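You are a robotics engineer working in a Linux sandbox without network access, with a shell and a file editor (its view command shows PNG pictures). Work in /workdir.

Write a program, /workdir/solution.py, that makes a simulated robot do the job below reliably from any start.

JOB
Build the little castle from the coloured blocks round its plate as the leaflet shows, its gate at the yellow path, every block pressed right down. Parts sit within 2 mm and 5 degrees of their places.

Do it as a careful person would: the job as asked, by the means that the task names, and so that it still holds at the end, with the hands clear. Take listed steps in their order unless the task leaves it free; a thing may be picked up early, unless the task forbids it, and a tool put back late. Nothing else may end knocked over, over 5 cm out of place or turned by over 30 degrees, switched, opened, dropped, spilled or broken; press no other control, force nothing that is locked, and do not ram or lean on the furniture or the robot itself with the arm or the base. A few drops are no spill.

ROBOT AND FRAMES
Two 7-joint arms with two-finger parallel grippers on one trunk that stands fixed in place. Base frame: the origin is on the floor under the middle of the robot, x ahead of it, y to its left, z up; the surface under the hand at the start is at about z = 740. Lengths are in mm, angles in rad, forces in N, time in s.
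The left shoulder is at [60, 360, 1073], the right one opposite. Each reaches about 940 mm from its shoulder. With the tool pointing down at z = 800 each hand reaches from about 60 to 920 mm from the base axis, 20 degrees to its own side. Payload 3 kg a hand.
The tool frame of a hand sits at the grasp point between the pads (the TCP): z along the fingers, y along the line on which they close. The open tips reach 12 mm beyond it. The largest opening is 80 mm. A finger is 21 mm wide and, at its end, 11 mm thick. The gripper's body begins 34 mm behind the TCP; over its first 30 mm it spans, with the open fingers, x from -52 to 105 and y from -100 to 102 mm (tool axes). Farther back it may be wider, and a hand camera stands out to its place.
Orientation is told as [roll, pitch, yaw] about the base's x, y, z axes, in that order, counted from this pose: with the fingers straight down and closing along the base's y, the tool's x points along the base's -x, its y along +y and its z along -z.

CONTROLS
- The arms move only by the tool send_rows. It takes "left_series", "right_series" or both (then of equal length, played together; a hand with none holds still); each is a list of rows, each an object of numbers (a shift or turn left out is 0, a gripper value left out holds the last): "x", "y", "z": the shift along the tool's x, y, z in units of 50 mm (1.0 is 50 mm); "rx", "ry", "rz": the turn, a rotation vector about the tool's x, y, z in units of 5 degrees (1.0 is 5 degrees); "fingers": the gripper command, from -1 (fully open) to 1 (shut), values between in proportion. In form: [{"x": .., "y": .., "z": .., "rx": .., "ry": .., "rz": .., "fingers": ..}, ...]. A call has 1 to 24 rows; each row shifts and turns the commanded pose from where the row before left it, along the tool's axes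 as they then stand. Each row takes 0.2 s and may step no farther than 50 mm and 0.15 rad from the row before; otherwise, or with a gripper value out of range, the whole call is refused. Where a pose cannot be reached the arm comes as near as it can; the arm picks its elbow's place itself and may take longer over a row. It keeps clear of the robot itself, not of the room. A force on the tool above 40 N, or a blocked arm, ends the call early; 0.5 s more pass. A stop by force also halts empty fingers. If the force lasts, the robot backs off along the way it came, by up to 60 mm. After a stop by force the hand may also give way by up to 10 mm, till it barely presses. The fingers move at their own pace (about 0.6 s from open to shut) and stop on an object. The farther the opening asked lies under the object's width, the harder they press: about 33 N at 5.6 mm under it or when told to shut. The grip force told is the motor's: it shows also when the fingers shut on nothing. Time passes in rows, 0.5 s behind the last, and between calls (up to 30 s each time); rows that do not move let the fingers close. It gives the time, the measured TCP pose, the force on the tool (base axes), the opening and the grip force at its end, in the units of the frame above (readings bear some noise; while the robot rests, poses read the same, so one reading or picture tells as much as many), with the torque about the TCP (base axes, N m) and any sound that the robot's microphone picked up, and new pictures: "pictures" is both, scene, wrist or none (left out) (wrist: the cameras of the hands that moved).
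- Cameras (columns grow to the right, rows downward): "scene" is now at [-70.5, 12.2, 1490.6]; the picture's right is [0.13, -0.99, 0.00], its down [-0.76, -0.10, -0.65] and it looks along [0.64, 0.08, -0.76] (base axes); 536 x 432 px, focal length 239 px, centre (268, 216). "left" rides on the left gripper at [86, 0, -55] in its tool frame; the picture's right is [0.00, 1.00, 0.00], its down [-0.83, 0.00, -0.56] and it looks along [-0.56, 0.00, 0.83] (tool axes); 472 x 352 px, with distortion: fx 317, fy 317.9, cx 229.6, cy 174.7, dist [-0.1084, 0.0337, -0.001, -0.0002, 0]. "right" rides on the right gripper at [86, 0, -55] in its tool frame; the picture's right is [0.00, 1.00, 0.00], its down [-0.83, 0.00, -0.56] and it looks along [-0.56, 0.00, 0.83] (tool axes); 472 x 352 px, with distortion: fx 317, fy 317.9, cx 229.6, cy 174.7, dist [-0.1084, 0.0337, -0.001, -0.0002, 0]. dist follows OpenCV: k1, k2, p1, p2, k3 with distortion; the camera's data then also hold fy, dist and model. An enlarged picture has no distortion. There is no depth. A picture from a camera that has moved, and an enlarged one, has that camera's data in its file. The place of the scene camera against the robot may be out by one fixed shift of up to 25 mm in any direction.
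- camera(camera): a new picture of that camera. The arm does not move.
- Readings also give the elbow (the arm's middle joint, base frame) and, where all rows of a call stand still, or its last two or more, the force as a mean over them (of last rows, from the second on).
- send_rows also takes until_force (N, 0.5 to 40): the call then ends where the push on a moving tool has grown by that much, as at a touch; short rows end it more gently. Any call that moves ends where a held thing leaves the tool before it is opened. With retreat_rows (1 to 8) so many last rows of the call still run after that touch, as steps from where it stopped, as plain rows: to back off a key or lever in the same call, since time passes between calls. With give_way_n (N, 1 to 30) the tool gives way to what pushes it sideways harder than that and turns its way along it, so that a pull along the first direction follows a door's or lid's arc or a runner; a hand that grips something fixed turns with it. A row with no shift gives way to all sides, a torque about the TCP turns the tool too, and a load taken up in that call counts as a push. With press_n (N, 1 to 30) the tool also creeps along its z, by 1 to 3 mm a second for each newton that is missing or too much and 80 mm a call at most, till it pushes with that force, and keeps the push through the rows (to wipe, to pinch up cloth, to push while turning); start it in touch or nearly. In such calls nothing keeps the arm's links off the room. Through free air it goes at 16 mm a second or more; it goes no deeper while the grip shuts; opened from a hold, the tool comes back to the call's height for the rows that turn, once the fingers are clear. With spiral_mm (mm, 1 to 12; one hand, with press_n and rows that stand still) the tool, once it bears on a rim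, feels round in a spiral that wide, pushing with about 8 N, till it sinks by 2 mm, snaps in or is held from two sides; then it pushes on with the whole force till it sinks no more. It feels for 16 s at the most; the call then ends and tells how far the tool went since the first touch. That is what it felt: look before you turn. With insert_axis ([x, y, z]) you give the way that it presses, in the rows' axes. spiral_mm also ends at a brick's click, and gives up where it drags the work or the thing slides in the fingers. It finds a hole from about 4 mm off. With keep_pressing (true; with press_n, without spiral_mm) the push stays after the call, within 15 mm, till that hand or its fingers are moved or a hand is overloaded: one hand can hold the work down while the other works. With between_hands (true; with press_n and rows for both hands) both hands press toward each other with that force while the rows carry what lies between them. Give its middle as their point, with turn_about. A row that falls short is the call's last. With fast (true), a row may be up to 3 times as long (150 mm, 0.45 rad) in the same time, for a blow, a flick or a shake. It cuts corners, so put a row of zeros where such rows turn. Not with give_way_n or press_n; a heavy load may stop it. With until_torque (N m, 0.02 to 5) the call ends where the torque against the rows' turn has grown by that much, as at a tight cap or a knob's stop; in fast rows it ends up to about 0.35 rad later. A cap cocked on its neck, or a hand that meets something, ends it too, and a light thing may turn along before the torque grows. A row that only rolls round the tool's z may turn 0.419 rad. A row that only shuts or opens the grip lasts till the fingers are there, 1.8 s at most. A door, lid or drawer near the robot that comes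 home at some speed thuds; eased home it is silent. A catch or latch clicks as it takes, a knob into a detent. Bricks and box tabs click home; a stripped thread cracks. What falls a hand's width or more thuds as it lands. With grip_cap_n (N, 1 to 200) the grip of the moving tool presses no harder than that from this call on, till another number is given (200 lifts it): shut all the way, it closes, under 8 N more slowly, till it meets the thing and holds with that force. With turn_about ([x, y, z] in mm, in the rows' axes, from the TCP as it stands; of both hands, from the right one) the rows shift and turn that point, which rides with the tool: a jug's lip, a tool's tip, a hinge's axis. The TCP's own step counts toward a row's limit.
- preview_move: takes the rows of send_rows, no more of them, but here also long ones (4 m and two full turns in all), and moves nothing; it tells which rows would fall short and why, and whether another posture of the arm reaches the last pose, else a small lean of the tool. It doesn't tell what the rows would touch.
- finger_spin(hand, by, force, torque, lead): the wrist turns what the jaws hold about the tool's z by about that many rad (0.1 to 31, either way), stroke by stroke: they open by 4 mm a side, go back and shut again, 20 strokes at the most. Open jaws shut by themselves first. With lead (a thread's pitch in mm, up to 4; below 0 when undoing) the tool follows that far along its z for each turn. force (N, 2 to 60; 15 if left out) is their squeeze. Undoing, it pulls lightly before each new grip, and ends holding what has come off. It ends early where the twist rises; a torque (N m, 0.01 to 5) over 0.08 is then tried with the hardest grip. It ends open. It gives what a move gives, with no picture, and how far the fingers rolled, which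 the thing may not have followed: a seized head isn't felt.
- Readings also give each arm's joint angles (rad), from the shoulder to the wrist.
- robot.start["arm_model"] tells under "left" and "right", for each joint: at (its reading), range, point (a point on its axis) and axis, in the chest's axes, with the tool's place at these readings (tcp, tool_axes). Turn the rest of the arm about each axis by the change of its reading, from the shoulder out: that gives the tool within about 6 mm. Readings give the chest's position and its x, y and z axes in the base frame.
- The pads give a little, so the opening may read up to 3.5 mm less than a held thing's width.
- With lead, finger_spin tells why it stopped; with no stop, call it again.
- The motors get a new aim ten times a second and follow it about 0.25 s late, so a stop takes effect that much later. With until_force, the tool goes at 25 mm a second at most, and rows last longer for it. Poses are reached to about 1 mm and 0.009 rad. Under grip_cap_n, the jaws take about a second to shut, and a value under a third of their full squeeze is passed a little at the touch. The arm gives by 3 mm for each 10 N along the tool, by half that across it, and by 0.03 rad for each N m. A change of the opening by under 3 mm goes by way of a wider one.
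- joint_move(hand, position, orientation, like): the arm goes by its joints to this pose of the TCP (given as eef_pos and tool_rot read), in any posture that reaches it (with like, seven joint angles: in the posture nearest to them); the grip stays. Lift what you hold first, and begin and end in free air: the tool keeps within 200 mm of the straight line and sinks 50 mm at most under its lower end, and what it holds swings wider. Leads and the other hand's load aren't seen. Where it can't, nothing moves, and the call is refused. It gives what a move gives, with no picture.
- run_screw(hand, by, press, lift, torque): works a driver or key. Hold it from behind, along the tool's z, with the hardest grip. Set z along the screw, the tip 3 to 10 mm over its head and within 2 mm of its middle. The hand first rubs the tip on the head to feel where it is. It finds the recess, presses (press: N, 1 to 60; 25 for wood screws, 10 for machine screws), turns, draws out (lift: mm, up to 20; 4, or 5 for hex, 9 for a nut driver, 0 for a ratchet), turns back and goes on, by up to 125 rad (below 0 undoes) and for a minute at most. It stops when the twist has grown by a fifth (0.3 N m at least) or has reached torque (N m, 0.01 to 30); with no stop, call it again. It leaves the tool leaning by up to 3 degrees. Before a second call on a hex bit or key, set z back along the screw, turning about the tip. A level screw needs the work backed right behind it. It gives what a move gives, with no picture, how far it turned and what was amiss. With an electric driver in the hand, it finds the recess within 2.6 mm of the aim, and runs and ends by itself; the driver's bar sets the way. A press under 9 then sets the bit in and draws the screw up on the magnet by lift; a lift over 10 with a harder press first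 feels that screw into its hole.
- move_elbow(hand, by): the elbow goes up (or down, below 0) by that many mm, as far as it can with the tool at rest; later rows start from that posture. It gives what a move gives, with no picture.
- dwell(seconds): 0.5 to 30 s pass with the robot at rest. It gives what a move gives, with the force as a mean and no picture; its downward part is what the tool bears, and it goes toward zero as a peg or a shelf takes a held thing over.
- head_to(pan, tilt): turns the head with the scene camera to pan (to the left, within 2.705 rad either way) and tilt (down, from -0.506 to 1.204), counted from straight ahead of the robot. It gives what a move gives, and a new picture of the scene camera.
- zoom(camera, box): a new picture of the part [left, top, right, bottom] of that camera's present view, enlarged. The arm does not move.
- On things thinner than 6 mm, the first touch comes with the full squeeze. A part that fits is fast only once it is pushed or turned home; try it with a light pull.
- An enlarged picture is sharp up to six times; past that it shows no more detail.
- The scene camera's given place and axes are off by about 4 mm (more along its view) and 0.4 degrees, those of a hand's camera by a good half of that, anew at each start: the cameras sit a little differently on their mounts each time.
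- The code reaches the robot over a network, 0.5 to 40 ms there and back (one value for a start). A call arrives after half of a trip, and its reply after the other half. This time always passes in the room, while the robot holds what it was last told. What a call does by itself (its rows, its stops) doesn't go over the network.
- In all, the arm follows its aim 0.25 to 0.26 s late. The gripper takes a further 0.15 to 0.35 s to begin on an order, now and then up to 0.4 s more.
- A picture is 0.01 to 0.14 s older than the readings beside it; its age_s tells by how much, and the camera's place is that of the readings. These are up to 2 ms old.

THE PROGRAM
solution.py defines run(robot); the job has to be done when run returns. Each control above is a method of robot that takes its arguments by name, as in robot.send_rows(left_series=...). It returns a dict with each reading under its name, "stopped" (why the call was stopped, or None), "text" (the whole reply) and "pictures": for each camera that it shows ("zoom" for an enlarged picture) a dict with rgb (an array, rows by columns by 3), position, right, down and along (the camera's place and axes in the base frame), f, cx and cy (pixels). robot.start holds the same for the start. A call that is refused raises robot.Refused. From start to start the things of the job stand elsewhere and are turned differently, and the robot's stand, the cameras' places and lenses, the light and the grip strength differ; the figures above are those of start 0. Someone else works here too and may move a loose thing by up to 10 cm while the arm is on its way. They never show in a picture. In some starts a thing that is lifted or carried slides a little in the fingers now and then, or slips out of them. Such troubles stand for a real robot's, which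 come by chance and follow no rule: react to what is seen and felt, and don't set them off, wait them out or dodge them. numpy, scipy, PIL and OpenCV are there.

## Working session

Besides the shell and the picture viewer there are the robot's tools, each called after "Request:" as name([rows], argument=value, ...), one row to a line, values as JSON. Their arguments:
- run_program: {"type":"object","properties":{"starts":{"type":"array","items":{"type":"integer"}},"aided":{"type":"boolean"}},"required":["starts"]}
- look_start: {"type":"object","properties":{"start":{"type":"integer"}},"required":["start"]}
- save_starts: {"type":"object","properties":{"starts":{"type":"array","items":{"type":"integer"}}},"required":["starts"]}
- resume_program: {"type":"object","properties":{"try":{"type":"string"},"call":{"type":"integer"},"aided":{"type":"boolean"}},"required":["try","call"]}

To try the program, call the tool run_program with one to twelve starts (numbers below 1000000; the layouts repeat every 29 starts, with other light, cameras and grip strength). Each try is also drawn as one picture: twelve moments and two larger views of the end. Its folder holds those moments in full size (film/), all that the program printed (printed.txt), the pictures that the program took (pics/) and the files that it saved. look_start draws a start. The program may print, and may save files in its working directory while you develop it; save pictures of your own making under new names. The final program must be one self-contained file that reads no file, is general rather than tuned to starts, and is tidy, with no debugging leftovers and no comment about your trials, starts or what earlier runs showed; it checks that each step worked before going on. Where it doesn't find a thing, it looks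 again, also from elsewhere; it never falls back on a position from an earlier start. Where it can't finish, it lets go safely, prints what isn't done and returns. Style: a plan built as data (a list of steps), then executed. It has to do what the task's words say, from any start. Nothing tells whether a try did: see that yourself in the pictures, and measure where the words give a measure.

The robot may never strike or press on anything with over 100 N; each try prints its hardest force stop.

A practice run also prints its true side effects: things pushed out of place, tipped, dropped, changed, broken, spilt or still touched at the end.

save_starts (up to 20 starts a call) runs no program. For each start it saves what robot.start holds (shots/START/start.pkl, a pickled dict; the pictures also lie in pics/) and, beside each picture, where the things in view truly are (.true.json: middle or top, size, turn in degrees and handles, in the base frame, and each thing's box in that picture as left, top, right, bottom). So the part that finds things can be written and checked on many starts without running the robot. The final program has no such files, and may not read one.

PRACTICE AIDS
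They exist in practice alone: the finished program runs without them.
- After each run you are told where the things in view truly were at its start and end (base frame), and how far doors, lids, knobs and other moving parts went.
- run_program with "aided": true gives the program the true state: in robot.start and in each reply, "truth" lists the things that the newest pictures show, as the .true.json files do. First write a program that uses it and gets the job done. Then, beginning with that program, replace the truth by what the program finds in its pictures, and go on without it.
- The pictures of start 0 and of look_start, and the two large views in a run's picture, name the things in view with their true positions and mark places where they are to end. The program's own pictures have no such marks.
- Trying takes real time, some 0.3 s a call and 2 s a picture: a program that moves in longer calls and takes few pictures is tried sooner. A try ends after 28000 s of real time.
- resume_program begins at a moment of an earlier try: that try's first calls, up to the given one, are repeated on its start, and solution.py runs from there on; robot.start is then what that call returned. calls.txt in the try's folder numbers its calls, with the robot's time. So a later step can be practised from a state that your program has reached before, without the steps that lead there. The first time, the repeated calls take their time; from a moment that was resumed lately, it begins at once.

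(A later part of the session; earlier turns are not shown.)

```bash
cd /workdir; sed -n 420,460p src/e_build.py; cat src/d_world.py
```

```text
            if len(site.built) == before:
                advance(site, site.seat(slot))
            if len(site.built) > before:
                tamp(site)
                return True
        except (*SETBACKS, site.robot.Refused) as error:
            print("Step %d, %s: %s." % (slot.step, describe(slot), error))
            site.surveyed = False
            mishaps += 1
            if mishaps == MISHAPS:
                break
    return False


def describe(slot):
    return "%s %d-stud block" % (COLOURS[slot.colour], slot.studs)


def clear_hands(site):
    for arm in site.arms:
        try:
            free_hand(site, arm)
            site.park([arm])
        except (*SETBACKS, site.robot.Refused) as error:
            print("The %s hand is not at its rest: %s." % (arm.name, error))


def run(robot):
    site = Site(robot)
    undone = list(PLAN)
    while undone and fill(site, undone[0]):
        undone.pop(0)
    clear_hands(site)
    for slot in undone:
        print("Not done: step %d, %s." % (slot.step, describe(slot)))


# ---------------------------------------------------------------- the table

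ASIDE, BEHIND = 710.0, 510.0  # how far from the plate's middle the arms may go

# Views in search of the plate: the head's pan and tilt, then the hand's pitch.
SEARCH_VIEWS = [(0.0, 0.87, 0.45), (-0.4, 0.8, 0.15), (0.4, 0.8, 0.7)]
# Views of the plate for calibration: yaw from the way out of the shoulder, pitch, distance.
PLATE_VIEWS = [(0.0, 0.45, 340), (1.2, 0.0, 300), (-1.3, 0.2, 300), (-2.7, 0.4, 300)]
# Rounds of views of the table, as places in the plate's frame. The later ones serve if a block is missing.
TABLE_VIEWS = [[(x, y) for y, xs in ((390, (0, 220)), (130, (220, 0)), (-130, (0, 220)), (-390, (220, 0))) for x in xs],
               [(x, y) for y in (480, 240, 0, -240, -480) for x in (-110, 110, 320)]]

# Views of a block that has fallen: yaw from the middle of the wrist's range, pitch.
STRAY_VIEWS = [(-2.4, -0.15), (-1.2, -0.15), (0.0, -0.15), (0.6, 0.55), (1.2, -0.15), (2.4, -0.15)]


class Site:
    """What stands on the table, and safe ways for the hands among it."""

    def __init__(self, robot):
        self.robot = robot
        self.arms = [Arm(robot, "left"), Arm(robot, "right")]
        self.plate = self.leaflet = None
        self.table = None  # its outline
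        self.loose, self.built = [], []
        self.bumps = []  # grips on the way to which the hand met something
        self.calibrated = self.surveyed = False

    def seat(self, slot):
        """The block of a slot, in its place."""
        back = slot.runs == "back"
        middle = (slot.studs - 1) / 2
        x = FIRST_ROW + PITCH * (slot.row + middle * back)
        y = PITCH * (3.5 - slot.column - middle * (not back))
        return Block(slot.colour, slot.studs, self.plate @ level(x, y, COURSE * slot.course, 0 if back else np.pi / 2))

    def fixtures(self):
        boxes = [(frame(), (200, -1500, 0), (1500, 1500, TABLE_Z))]
        if self.plate is not None:
            across = stud_places(8)[-1] + STUD_HALF
            boxes += [(self.plate, (-PLATE_HALF[0], -PLATE_HALF[1], -PLATE_THICK), (*PLATE_HALF, 0)),
                      (self.plate, (FIRST_ROW - STUD_HALF, -across, 0),
                       (FIRST_ROW + 3 * PITCH + STUD_HALF, across, HEIGHT - COURSE))]
        if self.leaflet is not None:
            boxes.append((self.leaflet @ spin((0, LEAFLET_LEAN, 0)), (-4, -LEAFLET_HALF - 4, -5),
                          (150, LEAFLET_HALF + 4, LEAFLET_LENGTH + 4)))
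        return boxes

    def bounds(self):
        """Beyond the space that the job needs there may be walls."""
        if self.plate is None:
            return []
        x, y = self.plate[:2, 3]
        return [(frame(), (-500, max(y + ASIDE, 620), 0), (1500, 2000, 2000)),
                (frame(), (-500, -2000, 0), (1500, min(y - ASIDE, -620), 2000)),
                (frame(), (x + BEHIND, -2000, 0), (2000, 2000, 2000))]

    def obstacles(self, arm, loose=None, parked=True):
        """All that this arm must keep clear of, with the other hand at its rest or where it is now."""
        other, = without(self.arms, arm)
        other_arm = [(other.rest if parked else other.aim, (-90, -120, -330), (120, 120, 30)),
                     (frame(other.shoulder), (-170, -170, -350), (170, 170, 400))]
        blocks = self.built + (self.loose if loose is None else loose)
        return Boxes(self.fixtures() + self.bounds() + other_arm + boxes_of(blocks))

    def route(self, arm, start, goal, gap, load=None, parked=True):
        """Stations on a short way up, across and down that has room to spare; None if there is none."""
        obstacles = self.obstacles(arm, parked=parked)

        def room(pose):
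            return obstacles.gaps(arm.spheres(pose, gap, load)).min() if arm.reaches(pose, 6) else -np.inf

        def raised(pose, height, inward):
            outward = (pose[:3, 3] - arm.shoulder) * (1, 1, 0)
            inward = min(inward / np.linalg.norm(outward), max(1 - 450 / np.linalg.norm(outward), 0))
            return lifted(frame(-inward * outward) @ pose, max(height - pose[2, 3], 0))

        least = min(room(start) - 2, room(goal) - 2, 8)
        best, lowest = None, np.inf
        for rise, inward in itertools.product((0, 30, 70, 120, 180, 250), (0, 60, 180)):
            height = min(start[2, 3], goal[2, 3]) + rise
            stations = [raised(start, height, inward), raised(goal, height, inward), goal]
            legs = [leg for leg in zip([start] + stations, stations) if max(apart(*leg)) > 0.01]
            cost = sum(apart(*leg)[0] for leg in legs)
            for pose in (pose for leg in legs for pose in arm.way(*leg, 25, 0.25)):
                if cost < lowest:
                    free = room(pose)
                    cost += max(35 - free, 0) ** 2 / 6 if free > least else np.inf
            if cost < lowest:
                best, lowest = [second for _, second in legs], cost
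        return best

    def follow_route(self, arm, goal, gap):
        stations = self.route(arm, arm.aim, goal, max(arm.gap, gap or 0), arm.load, parked=False)
        if stations is None:
            raise Mishap("no clear way for the %s hand" % arm.name)
        for station in stations:
            arm.move(station, gap)

    def travel(self, arm, goal, gap=None):
        """Take a hand through free air to a pose, with the other one out of the way and the elbow up."""
        self.park(without(self.arms, arm))
        self.follow_route(arm, goal, gap)
        if arm.twist() > 0.7:
            arm.raise_elbow()
        if arm.twist() > 1.0 and arm.load is None:
            self.follow_route(arm, arm.aloft(goal), gap)
            arm.untwist(arm.aim)
            self.follow_route(arm, goal, gap)

    def park(self, arms):
        for arm in arms:
            if apart(arm.aim, arm.rest)[0] > 10:
                self.follow_route(arm, arm.rest, OPEN if arm.load is None else None)
                if arm.twist() > 0.15:
                    arm.untwist(arm.rest)

    def view(self, arm, target, distance, yaw, pitch, on_plate=False):
        """Pictures of a point: one, from nearer the shoulder if need be, or none."""
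        rotation = pointing_down(0, pitch, yaw)
        pose = frame(-rotation @ transform(arm.mount, (0, 0, distance)), rotation)
        axis = np.cross(target - arm.shoulder, (0, 0, 1))
        obstacles = self.obstacles(arm)
        for swing in np.arange(0, 0.8, 0.15):
            goal = frame(target, turn(swing * axis / np.linalg.norm(axis))) @ pose
            if arm.reaches(goal, -10) and obstacles.gaps(arm.spheres(goal, OPEN)).min() > 40:
                self.travel(arm, goal, OPEN)
                return [arm.look(target if on_plate else None)]
        return []

    def margin(self, point):
        """How far a point lies within the table's edge."""
        return cv2.pointPolygonTest(self.table, tuple(point[:2]), True)

    def nearest_arm(self, point):
        return min(self.arms, key=lambda arm: np.linalg.norm(point - arm.shoulder))

    def find_plate(self):
        """Spot the plate with the head, then measure it and calibrate the hands' cameras on it."""
        self.plate = None
        self.park(self.arms)
        for pan, tilt, pitch in SEARCH_VIEWS:
            data = self.robot.head_to(pan=pan, tilt=tilt)["pictures"]["scene"]
            gains = white_balance(data, (380, -450), (850, 450), WOOD_CHROMA)
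            rough = spot_plate(Picture(data, gains), (250, -600), (950, 600))
            if rough is None:
                continue
            middle = rough[:3, 3]
            for picture in self.view(self.nearest_arm(middle), middle, 400, heading(rough), pitch, on_plate=True):
                self.plate = spot_plate(picture, middle[:2] - 260, middle[:2] + 260)
            if self.plate is not None:
                break
        else:
            raise Mishap("the plate is not to be seen")
        albums, middle = [], self.plate[:3, 3]
        for arm in self.arms:
            outward = np.arctan2(*(middle - arm.shoulder)[1::-1])
            albums.append([picture for yaw, pitch, distance in PLATE_VIEWS for picture in self.view(
                arm, middle, distance, outward + arm.side * yaw, pitch, on_plate=True)])
        self.plate, mounts = calibrate(albums, self.plate)
        for arm, mount in zip(self.arms, mounts):
            arm.mount = mount
        self.calibrated = True

    def missing(self):
        """How many blocks of each kind are neither built in nor known to be loose."""
        return Counter(map(kind, PLAN)) - Counter(map(kind, self.loose + self.built))

    def known(self, blocks):
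        """All that has a colour, for telling it from what is unknown."""
        return [(PATH_SHAPE, self.plate, [YELLOW]), (LEAFLET_SHAPE, self.leaflet, COLOURS)] + [
            (block.shape, block.pose, GUISES[block.colour]) for block in blocks]

    def survey(self):
        """Find the leaflet and all loose blocks afresh."""
        pictures = []
        earlier = None if self.table is None else [block for block in self.loose if block.standing()]
        middle = self.plate[:2, 3]
        region = middle - (280, 680), middle + (480, 680)
        for places in TABLE_VIEWS:
            for x, y in places:
                target = transform(self.plate, (x, y, 0))
                pictures += self.view(self.nearest_arm(target), target, 450, heading(self.plate), 0.55)
            leaflet = find_leaflet(pictures, self.plate)
            self.leaflet = self.leaflet if leaflet is None else leaflet
            if self.leaflet is not None:
                self.loose = find_blocks(pictures, Map(*region, 3.0), Boxes(self.fixtures()), self.built)
                self.find_strays(pictures, Map(*region, 6.0), self.doubtful(pictures, earlier))
                if not self.missing():
                    break
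        if self.leaflet is None:
            raise Mishap("the leaflet is not to be seen")
        if self.table is None:
            things = Boxes(self.fixtures()[1:2] + boxes_of(self.loose))
            self.table = find_table(pictures, Map(middle - (PLATE_HALF[0] + 40, 680), region[1], 6.0), things)
        self.surveyed = True

    def doubtful(self, pictures, earlier):
        """The loose blocks that suit the pictures poorly, weren't there earlier, or are one too many of their kind."""
        wanted = Counter(map(kind, PLAN)) - Counter(map(kind, self.built))
        flaws = {}
        for block in self.loose:
            agreement = match(block, best_views(pictures, block.centre()), without(self.loose + self.built, block))
            new = earlier is not None and not any(
                kind(other) == kind(block) and np.linalg.norm(other.centre() - block.centre()) < 5 for other in earlier)
            flaws[block] = 1 - agreement.fill + agreement.spill + new
        doubtful = []
        for block in sorted(self.loose, key=flaws.get):
            wanted[kind(block)] -= 1
            if flaws[block] > 0.1 or wanted[kind(block)] < 0:
                doubtful.append(block)
        return doubtful

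    def find_strays(self, pictures, grid, doubtful):
        """Look closely at whatever isn't plainly a block that stands on the table."""
        self.loose = [block for block in self.loose if block not in doubtful]
        for colour, _ in list(self.missing().elements()):
            others = self.loose + self.built
            known = self.known(others)
            point = spot_stray(grid, colour, pictures, known)
            if point is None:
                continue
            arm = self.nearest_arm(point)
            middle = arm.angles(frame(point, pointing_down(0, 0, 0)))[2]
            close = [picture for yaw, pitch in STRAY_VIEWS for picture in (
                self.view(arm, point, 280, middle + yaw, pitch)
                or self.view(arm, point, 380, middle + yaw, pitch + 0.2))]
            close += best_views(pictures, point)[:max(4 - len(close), 0)]
            nearer = spot_stray(Map(point[:2] - 90, point[:2] + 90, 4.0), colour, close, known)
            sizes = [studs for other, studs in self.missing() if other == colour]
            solids = Boxes(self.fixtures()[:2] + boxes_of(others))
            block = fit_stray(colour, sizes, point if nearer is None else nearer, close, known, solids, others)
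            self.loose += [] if block is None else [block]
        for block in doubtful:
            if self.missing()[kind(block)] and not any(
                    other.colour == block.colour and np.linalg.norm(other.centre() - block.centre()) < 30
                    for other in self.loose):
                block.examined = True
                self.loose.append(block)

    def confirm(self, block, picture):
        """Measure a loose block in a close picture, and check that nothing near it has moved."""
        others = without(self.loose + self.built, block)
        measured = settle(block, [picture], (6, 3, 2, 1.2, 1.2), others)
        agreement = match(measured, [picture], others)
        scale = picture.scale(block.centre())
        around = picture.silhouette([corners((-60, -60, -25), (60, 60, 0))], frame(block.centre()))
        strange = np.isin(unexplained(picture, self.known(others + [measured]), 5 * scale), list(COLOURS)) & around
        if block.examined:
            as_known = agreement.fill > 0.85 and agreement.spill < 0.2
        else:
            as_known = agreement.fill > 0.93 and agreement.spill < 0.05 and strange.sum() < 200 * scale ** 2
        if not as_known or agreement.seen < 300:
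            self.loose.remove(block)
            raise Mishap("the block, or something near it, is not where it was")
        block.pose = measured.pose
```

```bash
cd /workdir; ls runs | tail -5; ls runs/$(ls runs | tail -1); ls tmp; cat tmp/ed.py; cat src/dev.py
```

```text
041_start584
041_start591
041_start609
041_start620
041_start646
calls.txt
dev.txt
film
film.png
log.pkl
pics
printed.txt
solution.py
H.pkl
a1.py
a2.py
a3.py
a4.py
cand0.pkl
cand1.pkl
cast.npy
cast.py
cast2.npy
cast2.py
col.py
e1.py
e2.py
e3.py
e4.py
ed.py
edge.py
evh.py
fit1.py
fit2.py
fit3.py
fk.py
geo.py
h1.py
h2.py
h3.py
h4.py
h5.py
h6.py
held.pkl
held21.pkl
held_new.pkl
held_old.pkl
hist.py
hist2.py
hyps.pkl
leaf.py
m.png
m2.png
mkheld.py
mkheld2.py
mos.py
off.py
p1.txt
p2.txt
pix.pkl
plan.py
plan2.py
plan3.py
plate0.pkl
q1.txt
q2.txt
s20.py
show.sh
slips.py
snap0.pkl
snap10.pkl
snap11.pkl
snap12.pkl
snap3.pkl
snap4.pkl
snap5.pkl
snap8.pkl
src_v1
src_v2
src_v3
src_v4
src_v5
src_v6
src_v7
t1.py
t10.py
t11.py
t12.py
t13.py
t14.py
t15.py
t16.py
t17.py
t18.py
t19.py
t2.py
t20.py
t21.py
t22.py
t23.py
t24.py
t25.py
t26.py
t27.py
t28.py
t29.py
t3.py
t30.py
t4.py
t40.py
t41.py
t42.py
t43.py
t44.py
t45.py
t46.py
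t47.py
t5.py
t6.py
t7.py
t8.py
t9.py
v.txt
vh.py
wb2.pkl
wb2.py
wb2_old.pkl
wb3.py
wb4.py
wb5.py
wb6.py
wb7.pkl
wb7.py
wb8.py
wb9.py
A,B,C,D,E=['/workdir/src/%s.py'%n for n in('a_head','b_vision','c_arm','d_world','e_build')]
DEV='/workdir/src/dev.py'
def sub(path, old, new, count=1):
    s=open(path).read()
    assert s.count(old)>=1, (path, old)
    if count==1: assert s.count(old)==1, (path, old, s.count(old))
    open(path,'w').write(s.replace(old,new))
def cut(path, start, end, new):
    s=open(path).read()
    a=s.index(start); b=s.index(end,a) if end else len(s)
    open(path,'w').write(s[:a]+new+s[b:])


# ======== DEV HARNESS ========
import pickle, time, traceback, sys
np.set_printoptions(precision=2, suppress=True, linewidth=200)
LOG = []
import builtins
TXT = []
def print(*a, **k):
    line = " ".join(map(str, a)); TXT.append(line)
    if line.startswith(("DONE", "Traceback", "The", "SUMMARY")): builtins.print(line)

class Recorder:
    def __init__(self, robot):
        self._r = robot; self.start = robot.start; self.Refused = robot.Refused; self.n = 0; self.seen = []; self.truth = robot.start.get("truth"); self.last = robot.start
        LOG.append(("start", {}, robot.start))
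    def __getattr__(self, name):
        f = getattr(self._r, name)
        def call(**kw):
            self.n += 1
            try:
                r = f(**kw)
            except self.Refused as e:
                print("   #%d %s REFUSED %s" % (self.n, name, e)); LOG.append((name, kw, str(e))); raise
            LOG.append((name, kw, r))
            if r.get("truth"): self.truth = r["truth"]; self.seen += [t for t in r["truth"] if t not in self.seen]
            if name == "joint_move": print("   #%d joint_move %s -> %s %s" % (self.n, kw["hand"], r[kw["hand"] + "_joint angles"], r["stopped"]))
            if name == "move_elbow": print("   #%d move_elbow %s %s -> %s %s" % (self.n, kw["hand"], self.last[kw["hand"] + "_joint angles"], r[kw["hand"] + "_joint angles"], r["stopped"]))
            if name == "preview_move" and "fall short" in r["text"]: print("   #%d preview: %s" % (self.n, r["text"][:400]))
            if name == "send_rows":
                self.last = r
                h = "left" if "left_series" in kw else "right"
                odd = r["stopped"] or "out of reach" in r["text"] or "sound" in r["text"].lower() or "heard" in r["text"].lower()
                opts = {k: v for k, v in kw.items() if not k.endswith("_series")}
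                if odd or opts or VERBOSE:
                    print("   #%d t=%.1f %s %d rows %s -> %s %s F=%s gap %.1f elbow z %.0f | %s" % (self.n, r["t"], h, len(kw[h + "_series"]), opts or "", np.array(r[h + "_eef_pos"]), np.round(r[h + "_tool_rot"], 3).tolist(), np.array(r[h + "_force"]), r[h + "_finger_gap"], r[h + "_elbow"][2], (r["stopped"] or "").replace("the force on the tool changed by as much as was asked; the commanded pose now lies on the row's line, as far along as the tool got", "touch")))
                    extra = [l for l in r["text"].split("\n") if not l.startswith(("t:", "left_", "right_", "chest", "head"))]
                    extra = [l for l in extra if "joints allow" not in l and l != r["stopped"]]
                    if odd and extra: print("      text:", " / ".join(extra)[:400])
            return r
        return call
VERBOSE = False
REC = None

def bs(b):
    return "%s%d c=%s yaw %.1f%s" % (COLOURS[b.colour], b.studs, b.centre().round(1), np.degrees(heading(b.pose)), "" if b.pose[2, 2] > 0.999 else " tilt %.0f z=%s" % (np.degrees(np.arccos(b.pose[2, 2])), b.pose[:3, 2]))

def vs_truth(b):
    t = REC.truth
    if not t: return ""
    things = t["things"] if isinstance(t, dict) else t
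    things = [x for x in things if "centre" in x]
    if not things: return ""
    x = min(things, key=lambda x: np.linalg.norm(np.array(x["centre"]) - b.centre()))
    per = 90 if b.studs == 1 else 180
    return " | truth %s d=%s dyaw %.1f tilt %s" % (x["name"][:5], (b.centre() - x["centre"]).round(1), (np.degrees(heading(b.pose)) - x.get("yaw", 0) + per / 2) % per - per / 2, x.get("tilt"))

def hook(owner, name, after=None, before=None):
    g = globals()
    f = g[name] if owner is None else getattr(owner, name)
    def w(*a, **k):
        t0 = time.process_time()
        if before: before(*a, **k)
        try:
            r = f(*a, **k)
        except Mishap as e:
            print("  !! #%d %s: %s" % (REC.n, name, e))
            if name == "confirm": print("      why:", np.round(_old["m"], 3))
            raise
        if after: after(r, time.process_time() - t0, *a, **k)
        return r
    if owner is None: g[name] = w
    else: setattr(owner, name, w)

def _cal(r, dt, albums, plate):
    print("calibrate %.1fs views %s plate %s yaw %.2f (rough %s %.1f)" % (dt, [len(a) for a in albums], r[0][:3, 3], np.degrees(heading(r[0])), plate[:3, 3], np.degrees(heading(plate))))
    for m in r[1]:
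        d = inverse(NOMINAL_MOUNT) @ m; print("   mount", d[:3, 3], np.degrees(turn_vector(d[:3, :3])))
hook(None, "calibrate", _cal)
def _sur(r, dt, site):
    print("#%d survey %.1fs: %d loose, leaflet %s yaw %.1f" % (REC.n, dt, len(site.loose), site.leaflet[:3, 3], np.degrees(heading(site.leaflet))))
    for b in site.loose:
        if not site.built or not b.standing(): print("     ", bs(b))
def _sur2(r, dt, site):
    _sur(r, dt, site)
    for t in REC.seen:
        if "stud" in t["name"] and not any(np.linalg.norm(b.centre() - t["centre"]) < 4 and b.pose[2, 2] > 0.99 for b in site.loose + site.built): print("      TRUE ODD", t)
hook(Site, "survey", _sur2, lambda site: REC.seen.clear())
_old = {}
hook(None, "match", lambda r, *a: _old.update(m=r))
hook(None, "unexplained", lambda r, *a: _old.update(u=r))
hook(Site, "confirm", lambda r, dt, site, b, p: print("  #%d confirm %s moved %s%s" % (REC.n, bs(b), (b.centre() - _old["c"]).round(1), " fill %.2f spill %.2f" % _old["m"][1:3] + vs_truth(b))), lambda site, b, p: _old.update(c=b.centre()))
def ms(m):
    return "%s %s grasp %s lean %.0f/%.0f open %.0f -> %s" % (m.arm.name, bs(m.block), m.grasp[:3, 3], np.degrees(lean_of(m.block.pose @ m.grasp)), np.degrees(lean_of(m.goal @ m.grasp)), m.opening, bs(m.block.at(m.goal)))
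hook(None, "seating_move", lambda m, dt, *a: print(" #%d move %.1fs FINAL %s" % (REC.n, dt, m and ms(m))))
hook(None, "relay", lambda m, dt, site, b, *a: print(" #%d RELAY%s %.1fs %s" % (REC.n, " blocker" if a else "", dt, ms(m) if m else "None " + bs(b))))
hook(None, "blockers", lambda r, dt, site, b: print(" #%d blockers %.1fs %s" % (REC.n, dt, [bs(b) for b in r[:4]])))
hook(None, "way_out", lambda r, dt, site, b: print(" #%d DRAG %.1fs %s %s" % (REC.n, dt, bs(b), r and (r[0], r[1].name, round(lean_of(r[2]), 2)))))
hook(Arm, "escape", None, lambda arm: print(" #%d ESCAPE %s %s" % (REC.n, arm.name, arm.joints)))
def _ml(r, dt, arm):
    d = arm.load.pose @ inverse(_old["l"])
    print("  #%d load %s shift %s pitch %.1f%s" % (REC.n, r, d[:3, 3], np.degrees(turn_vector(d[:3, :3])[1]), vs_truth(arm.load.at(arm.tool @ arm.load.pose))))
hook(None, "measure_load", _ml, lambda arm: _old.update(l=arm.load.pose))
hook(None, "fill", None, lambda site, slot: print("== #%d t=%.0f" % (REC.n, REC.last["t"]), slot))
_feels = []
hook(Arm, "feel", lambda r, dt, arm, *a: _feels.append(arm.tool[2, 3]))
hook(None, "tamp", lambda r, dt, site: print("  #%d tamp %s" % (REC.n, np.round(np.array(_feels) - site.built[-1].pose[2, 3] - HEIGHT - FINGER_REACH, 1))), lambda site: _feels.clear())
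for _n in ("pick", "press_on", "put_down"): hook(None, _n)
hook(Site, "doubtful", lambda r, dt, *a: r and print("   doubtful:", [bs(b) for b in r]))
hook(None, "spot_stray", lambda r, dt, g, c, *a: print("   #%d spot %s %.1fs %s" % (REC.n, COLOURS[c], dt, r)))
hook(None, "fit_stray", lambda r, dt, c, sizes, pt, pics, *a: print("   #%d stray %.1fs %d views %s" % (REC.n, dt, len(pics), r and bs(r) + vs_truth(r))))
def _lg(arm, *a):
    if arm.load is not None: print("  #%d release %s" % (REC.n, bs(arm.load.at(arm.tool @ arm.load.pose))))
hook(None, "let_go", None, _lg)

_run = run
def run(robot):
    global REC
    REC = Recorder(robot)
    t0 = time.time()
    try:
        _run(REC)
    except Exception:
        print(traceback.format_exc())
    print("SUMMARY mishaps %d, not done %d" % (sum(l.startswith("Step") for l in TXT), sum(l.startswith("Not") for l in TXT)))
    print("DONE calls %d sim %.0f s real %.0f s cpu %.0f s" % (REC.n, REC.last["t"], time.time() - t0, time.process_time()))
    if type(robot).__name__ != "Offline":
        open("dev.txt", "w").write("\n".join(TXT) + "\n")
        def strip(r):
            return r if isinstance(r, str) else {**r, "pictures": {k: {a: b for a, b in v.items() if a != "rgb"} for k, v in (r.get("pictures") or {}).items()}}
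        pickle.dump([(n, kw, strip(r)) for n, kw, r in LOG], open("log.pkl", "wb"))
```

```bash
cd /workdir; cat tmp/plan3.py; cat src/rider.py; grep -n "RELAY\|DRAG\|survey\|!!\|^==" runs/041_start591/dev.txt | tail -50
```

```text
import sys; seed=int(sys.argv[1]); sys.argv[1]='0,0'
from plan2 import *
rng=np.random.default_rng(seed); n=[0,3,4,5,8,10,11,12][seed%8]
site,sn=snaps(n); k=int(rng.choice([1,1,2,3,4,6,8,10,10,11,13,14]))
site.loose,site.built=([Block(*b) for b in l] for l in sn[k-1])
b=[b for b in site.loose if kind(b)==kind(PLAN[k])][0]
solids=Boxes(site.fixtures()[1:]+boxes_of(without(site.loose,b)+site.built))
rest=resting(b.studs)[rng.choice([0,1,2,3,4,3,4,5])]
while True:
    p=transform(site.plate,(rng.uniform(-130,260),rng.uniform(-330,330),0))
    b.pose=level(p[0],p[1],0,rng.uniform(0,7))@rest
    d=solids.distance(b.points()).min()
    if 0<d<40: break
print(bs(b),site.plate[:3,3],[where(site,o) for o in site.loose],d)
block=b
solids = Boxes(site.fixtures()[2:] + boxes_of(without(site.loose, block) + site.built))
top = np.r_[block.centre()[:2], block.points()[:, 2].max()]
for angle in np.radians(np.arange(0, 360, 15)):
    shift = DRAG * np.array([np.cos(angle), np.sin(angle), 0])
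    rooms = [solids.distance(block.points() + share * shift).min() for share in (0, 0.1, 0.3, 0.6, 1)]
    print(np.degrees(angle).round(),np.round(rooms),site.on_table(top+shift))
print([where(site,o) for o in S.blockers(site,b)])

_rng = np.random.default_rng()
_first = [False]
_press_on, _trim = press_on, Arm.trim
def press_on(site, arm, seat):
    _first[0] = True
    return _press_on(site, arm, seat)
def _t(arm, goal, tolerance):
    if arm.load is not None and _first[0]:
        _first[0] = False
        a, r = _rng.uniform(0, 2 * np.pi), _rng.uniform(1.5, 5.5)
        print("  RIDER offset %.1f %.1f" % (r * np.cos(a), r * np.sin(a)))
        goal = frame((r * np.cos(a), r * np.sin(a), 0)) @ goal
    return _trim(arm, goal, tolerance)
Arm.trim = _t
35: #66 RELAY 13.4s left blue2 c=[602.7 132.  769. ] yaw 114.9 grasp [ 0.   0.  35.5] lean 0/0 open 56 -> blue2 c=[795.  300.1 769. ] yaw 90.0
41: #85 RELAY 10.1s right yellow1 c=[ 602.3 -239.1  769. ] yaw -112.9 grasp [-4.05  0.   35.5 ] lean 0/0 open 56 -> yellow1 c=[ 615.  -579.9  769. ] yaw -120.0
62:== #135 t=308 Slot(step=2, colour=4, studs=3, column=7, row=1, course=0, runs='back')
80:== #171 t=369 Slot(step=3, colour=2, studs=3, column=0, row=0, course=0, runs='across')
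97:== #210 t=436 Slot(step=3, colour=2, studs=3, column=5, row=0, course=0, runs='across')
110:== #238 t=486 Slot(step=4, colour=3, studs=1, column=0, row=3, course=1, runs='back')
121:== #261 t=528 Slot(step=4, colour=3, studs=1, column=7, row=3, course=1, runs='back')
124: #264 RELAY 4.9s right green1 c=[ 821.6 -112.   769. ] yaw 112.7 grasp [ 0.    8.46 35.47] lean 8/8 open 56 -> green1 c=[ 775.  -179.9  769. ] yaw 60.0
140:== #297 t=594 Slot(step=4, colour=5, studs=2, column=0, row=0, course=1, runs='back')
157:== #331 t=648 Slot(step=4, colour=5, studs=2, column=7, row=0, course=1, runs='back')
159: #331 RELAY 1.4s None yellow2 c=[845.9 -37.3 769. ] yaw 72.9
161: #332 RELAY blocker 9.4s right blue2 c=[751.5 -32.6 769. ] yaw 122.4 grasp [-0.   0.  35.5] lean 0/0 open 56 -> blue2 c=[ 715.  -439.9  769. ] yaw 0.0
168: #350 RELAY 2.7s right yellow2 c=[845.9 -37.3 769. ] yaw 72.9 grasp [ 0.   10.13 34.78] lean 38/38 open 80 -> yellow2 c=[ 775.  -179.9  769. ] yaw 0.0
189:== #400 t=775 Slot(step=5, colour=3, studs=2, column=1, row=0, course=1, runs='across')
202:== #431 t=829 Slot(step=5, colour=3, studs=2, column=5, row=0, course=1, runs='across')
218:== #464 t=887 Slot(step=6, colour=2, studs=4, column=2, row=0, course=2, runs='across')
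230:== #490 t=929 Slot(step=7, colour=4, studs=2, column=0, row=0, course=2, runs='across')
247:== #525 t=988 Slot(step=7, colour=4, studs=2, column=6, row=0, course=2, runs='across')
263:== #558 t=1043 Slot(step=8, colour=5, studs=1, column=0, row=0, course=3, runs='across')
279:== #590 t=1094 Slot(step=8, colour=5, studs=2, column=3, row=0, course=3, runs='across')
281: #591 RELAY 2.4s left yellow2 c=[913.4 257.3 769. ] yaw 47.1 grasp [ 0.    9.75 35.03] lean 30/30 open 80 -> yellow2 c=[795.  280.1 769. ] yaw 0.0
282:  !! #594 confirm: the block, or something near it, is not where it was
284:  !! #594 pick: the block, or something near it, is not where it was
291:#625 survey 9.6s: 3 loose, leaflet [912.2  -24.25 742.  ] yaw -3.8
293: #625 RELAY 0.4s None yellow2 c=[962.8 242.  769. ] yaw -127.4
295: #625 DRAG 1.8s yellow2 c=[962.8 242.  769. ] yaw -127.4 None
303:#657 survey 12.0s: 3 loose, leaflet [912.22 -24.82 742.  ] yaw -3.9
305: #657 RELAY 0.4s None yellow2 c=[963.  242.1 769. ] yaw 52.4
307: #657 DRAG 1.8s yellow2 c=[963.  242.1 769. ] yaw 52.4 None
311:#676 survey 4.6s: 3 loose, leaflet [912.39 -24.8  742.  ] yaw -3.8
314: #676 RELAY 0.4s None yellow2 c=[960.  245.8 769. ] yaw 30.9
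316: #676 DRAG 2.1s yellow2 c=[960.  245.8 769. ] yaw 30.9 None
318:#694 survey 4.6s: 3 loose, leaflet [911.94 -24.69 742.  ] yaw -3.9
320: #694 RELAY 0.4s None yellow2 c=[963.2 242.7 769. ] yaw 55.9
322: #694 DRAG 1.4s yellow2 c=[963.2 242.7 769. ] yaw 55.9 None
325:#712 survey 5.7s: 3 loose, leaflet [912.64 -24.16 742.  ] yaw -3.9
328: #712 RELAY 0.6s None yellow2 c=[960.4 245.7 769. ] yaw 30.2
330: #712 DRAG 1.9s yellow2 c=[960.4 245.7 769. ] yaw 30.2 None
334:#731 survey 5.6s: 3 loose, leaflet [912.49 -24.25 742.  ] yaw -3.9
337: #731 RELAY 0.5s None yellow2 c=[959.7 248.5 769. ] yaw 21.9
339: #731 DRAG 2.7s yellow2 c=[959.7 248.5 769. ] yaw 21.9 None
342:#750 survey 5.8s: 3 loose, leaflet [912.29 -24.41 742.  ] yaw -3.8
345: #750 RELAY 0.4s None yellow2 c=[959.6 244.7 769. ] yaw 69.3
347: #750 DRAG 1.6s yellow2 c=[959.6 244.7 769. ] yaw 69.3 None
349:#768 survey 6.6s: 3 loose, leaflet [912.41 -25.03 742.  ] yaw -3.8
352: #768 RELAY 0.4s None yellow2 c=[958.9 244.6 769. ] yaw 71.5
354: #768 DRAG 1.7s yellow2 c=[958.9 244.6 769. ] yaw 71.5 None
358:#787 survey 5.8s: 3 loose, leaflet [912.58 -24.59 742.  ] yaw -3.9
361: #787 RELAY 0.4s None yellow2 c=[960.2 247.6 769. ] yaw 24.1
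363: #787 DRAG 1.7s yellow2 c=[960.2 247.6 769. ] yaw 24.1 None
```

```bash
cd /workdir; cat tmp/plan2.py; head -34 runs/041_start591/dev.txt; sed -n 282,300p runs/041_start591/dev.txt
```

```text
from plan import *
import copy,os
def snaps(n):
    f=f'/workdir/tmp/snap{n}.pkl'
    site=make(n)
    if n==15: site.plate=level(588.3,-10,749,0); site.leaflet=level(900,-10,742,0)
    if not os.path.exists(f):
        out=[]; ST.update(out=[],gaps=[])
        for k in range(1,17):
            if not go(site,k): break
            out.append([[(b.colour,b.studs,b.pose.copy()) for b in l] for l in (site.loose,site.built)])
        pickle.dump(out,open(f,'wb'))
    return site,pickle.load(open(f,'rb'))
for seed in range(*map(int,sys.argv[1].split(','))):
    rng=np.random.default_rng(seed); n=[0,3,4,5,8,10,11,12][seed%8]
    site,sn=snaps(n); k=int(rng.choice([1,1,2,3,4,6,8,10,10,11,13,14]))
    site.loose,site.built=([Block(*b) for b in l] for l in sn[k-1])
    b=[b for b in site.loose if kind(b)==kind(PLAN[k])][0]
    solids=Boxes(site.fixtures()[1:]+boxes_of(without(site.loose,b)+site.built))
    rest=resting(b.studs)[rng.choice([0,1,2,3,4,3,4,5])]
    while True:
        p=transform(site.plate,(rng.uniform(-130,260),rng.uniform(-330,330),0))
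        b.pose=level(p[0],p[1],0,rng.uniform(0,7))@rest
        d=solids.distance(b.points()).min()
        if 0<d<40: break
    ST.update(out=[],gaps=[]); t0=time.time(); w=where(site,b)
    ok=go(site,k+1)
    print(seed,'L',n,'k',k,w,'OK' if ok and all(x.standing() for x in site.loose) else 'BAD',f'{time.time()-t0:.0f}s',' | '.join(ST['out']),flush=True)
== #0 t=0 Slot(step=2, colour=4, studs=3, column=0, row=1, course=0, runs='back')
   #2 joint_move left -> [-0.426, -0.874, -0.007, 2.815, -0.005, 1.201, -0.428] None
   #4 joint_move right -> [-0.422, -0.874, -0.01, 2.815, -0.009, 1.201, -0.426] None
   #15 move_elbow left [0.054, 0.611, 0.735, 1.669, -0.646, 1.148, -0.953] -> [0.304, 0.52, 0.419, 1.684, -0.449, 1.075, -1.059] None
   #21 joint_move left -> [-0.433, -0.878, 0.0, 2.817, 0.002, 1.203, -0.433] None
   #30 move_elbow right [-0.321, 0.309, 0.852, 2.201, -0.874, 0.501, -2.025] -> [-0.154, 0.26, 0.675, 2.213, -0.773, 0.457, -2.086] None
calibrate 1.2s views [4, 4] plate [588.32 -59.87 749.07] yaw -0.05 (rough [582. -60. 749.] 0.0)
   mount [ 2.21 -1.21  1.01] [-0.45  0.02 -0.07]
   mount [-0.38  1.29  5.18] [-0.35  0.02 -0.06]
   #34 joint_move right -> [-0.431, -0.876, -0.003, 2.817, 0.0, 1.199, -0.431] None
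#51 survey 20.0s: 17 loose, leaflet [912.38 -24.35 742.  ] yaw -3.9
      red4 c=[ 808.1 -312.8  769. ] yaw 62.7
      red3 c=[ 749.2 -178.9  769. ] yaw 66.4
      red3 c=[677.8 351.4 769. ] yaw 21.1
      red1 c=[ 677.3 -235.2  769. ] yaw 109.0
      green2 c=[ 597.1 -452.9  769. ] yaw 138.1
      green2 c=[652.9 221.7 769. ] yaw 90.0
      green1 c=[ 821.6 -112.   769. ] yaw 112.7
      green1 c=[533.  154.1 769. ] yaw 108.1
      blue3 c=[ 716.3 -501.9  769. ] yaw 78.0
      blue3 c=[732.6 173.  769. ] yaw 100.9
      blue2 c=[751.5 -32.6 769. ] yaw 122.4
      blue2 c=[602.7 132.  769. ] yaw 114.9
      yellow2 c=[913.4 257.3 769. ] yaw 47.1
      yellow2 c=[845.9 -37.3 769. ] yaw 72.9
      yellow2 c=[ 558.2 -316.4  769. ] yaw 109.1
      yellow1 c=[528.9 309.  769. ] yaw 157.8
      yellow1 c=[ 602.3 -239.1  769. ] yaw -112.9
 #52 RELAY 7.9s right red1 c=[ 677.3 -235.2  769. ] yaw 109.0 grasp [ 0.  -8.  35.5] lean 0/0 open 56 -> red1 c=[ 675.  -319.9  769. ] yaw 90.0
  #54 confirm red1 c=[ 676.5 -235.1  769. ] yaw 110.4 moved [-0.9  0.1  0. ] fill 1.00 spill 0.00 | truth one-s d=[74.5  3.9  0. ] dyaw 44.4 tilt 0
   #56 t=148.6 right 10 rows {'until_force': 6} -> [ 684.9 -232.5  776.1] [0.0, 0.003, 0.359] F=[-0.2 -0.3  0.2] gap 56.0 elbow z 1249 | 
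  #60 load True shift [-0.2   0.   -0.15] pitch -0.4 | truth one-s d=[ 73.8 -79.7  73.5] dyaw 24.1 tilt 0
   #62 t=159.6 right 24 rows {'until_force': 4} -> [ 682.8 -319.4  775.9] [0.002, 0.002, 0.003] F=[ 0.5  1.  -0.1] gap 32.1 elbow z 1262 | stopped in row 19 (right hand): touch
  #62 release red1 c=[ 674.2 -319.4  769. ] yaw 90.2
  !! #594 confirm: the block, or something near it, is not where it was
      why: [1618.02    0.74    0.25  342.17]
  !! #594 pick: the block, or something near it, is not where it was
Step 8, yellow 2-stud block: the block, or something near it, is not where it was.
   #605 joint_move left -> [-0.414, -0.874, -0.017, 2.815, -0.014, 1.201, -0.421] None
   doubtful: ['yellow2 c=[963.9 242.3 769. ] yaw 53.9']
   #613 spot yellow 1.0s [956.11 237.48 773.87]
   #625 spot yellow 0.3s [962.18 242.43 770.26]
   #625 stray 2.7s 5 views yellow2 c=[962.8 242.  769. ] yaw -127.4 | truth two-s d=[-0.2 -0.   0. ] dyaw -0.4 tilt 0
#625 survey 9.6s: 3 loose, leaflet [912.2  -24.25 742.  ] yaw -3.8
 #625 move 0.0s FINAL None
 #625 RELAY 0.4s None yellow2 c=[962.8 242.  769. ] yaw -127.4
 #625 blockers 0.4s []
 #625 DRAG 1.8s yellow2 c=[962.8 242.  769. ] yaw -127.4 None
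Step 8, yellow 2-stud block: the hands can't get at the block.
   #636 joint_move left -> [-0.421, -0.871, -0.009, 2.815, -0.009, 1.201, -0.428] None
   doubtful: ['yellow2 c=[962.  243.6 769. ] yaw 39.8']
   #644 spot yellow 1.2s [956.58 236.08 773.29]
   #646 joint_move right -> [-0.435, -0.867, 0.002, 2.812, 0.003, 1.203, -0.438] None
```

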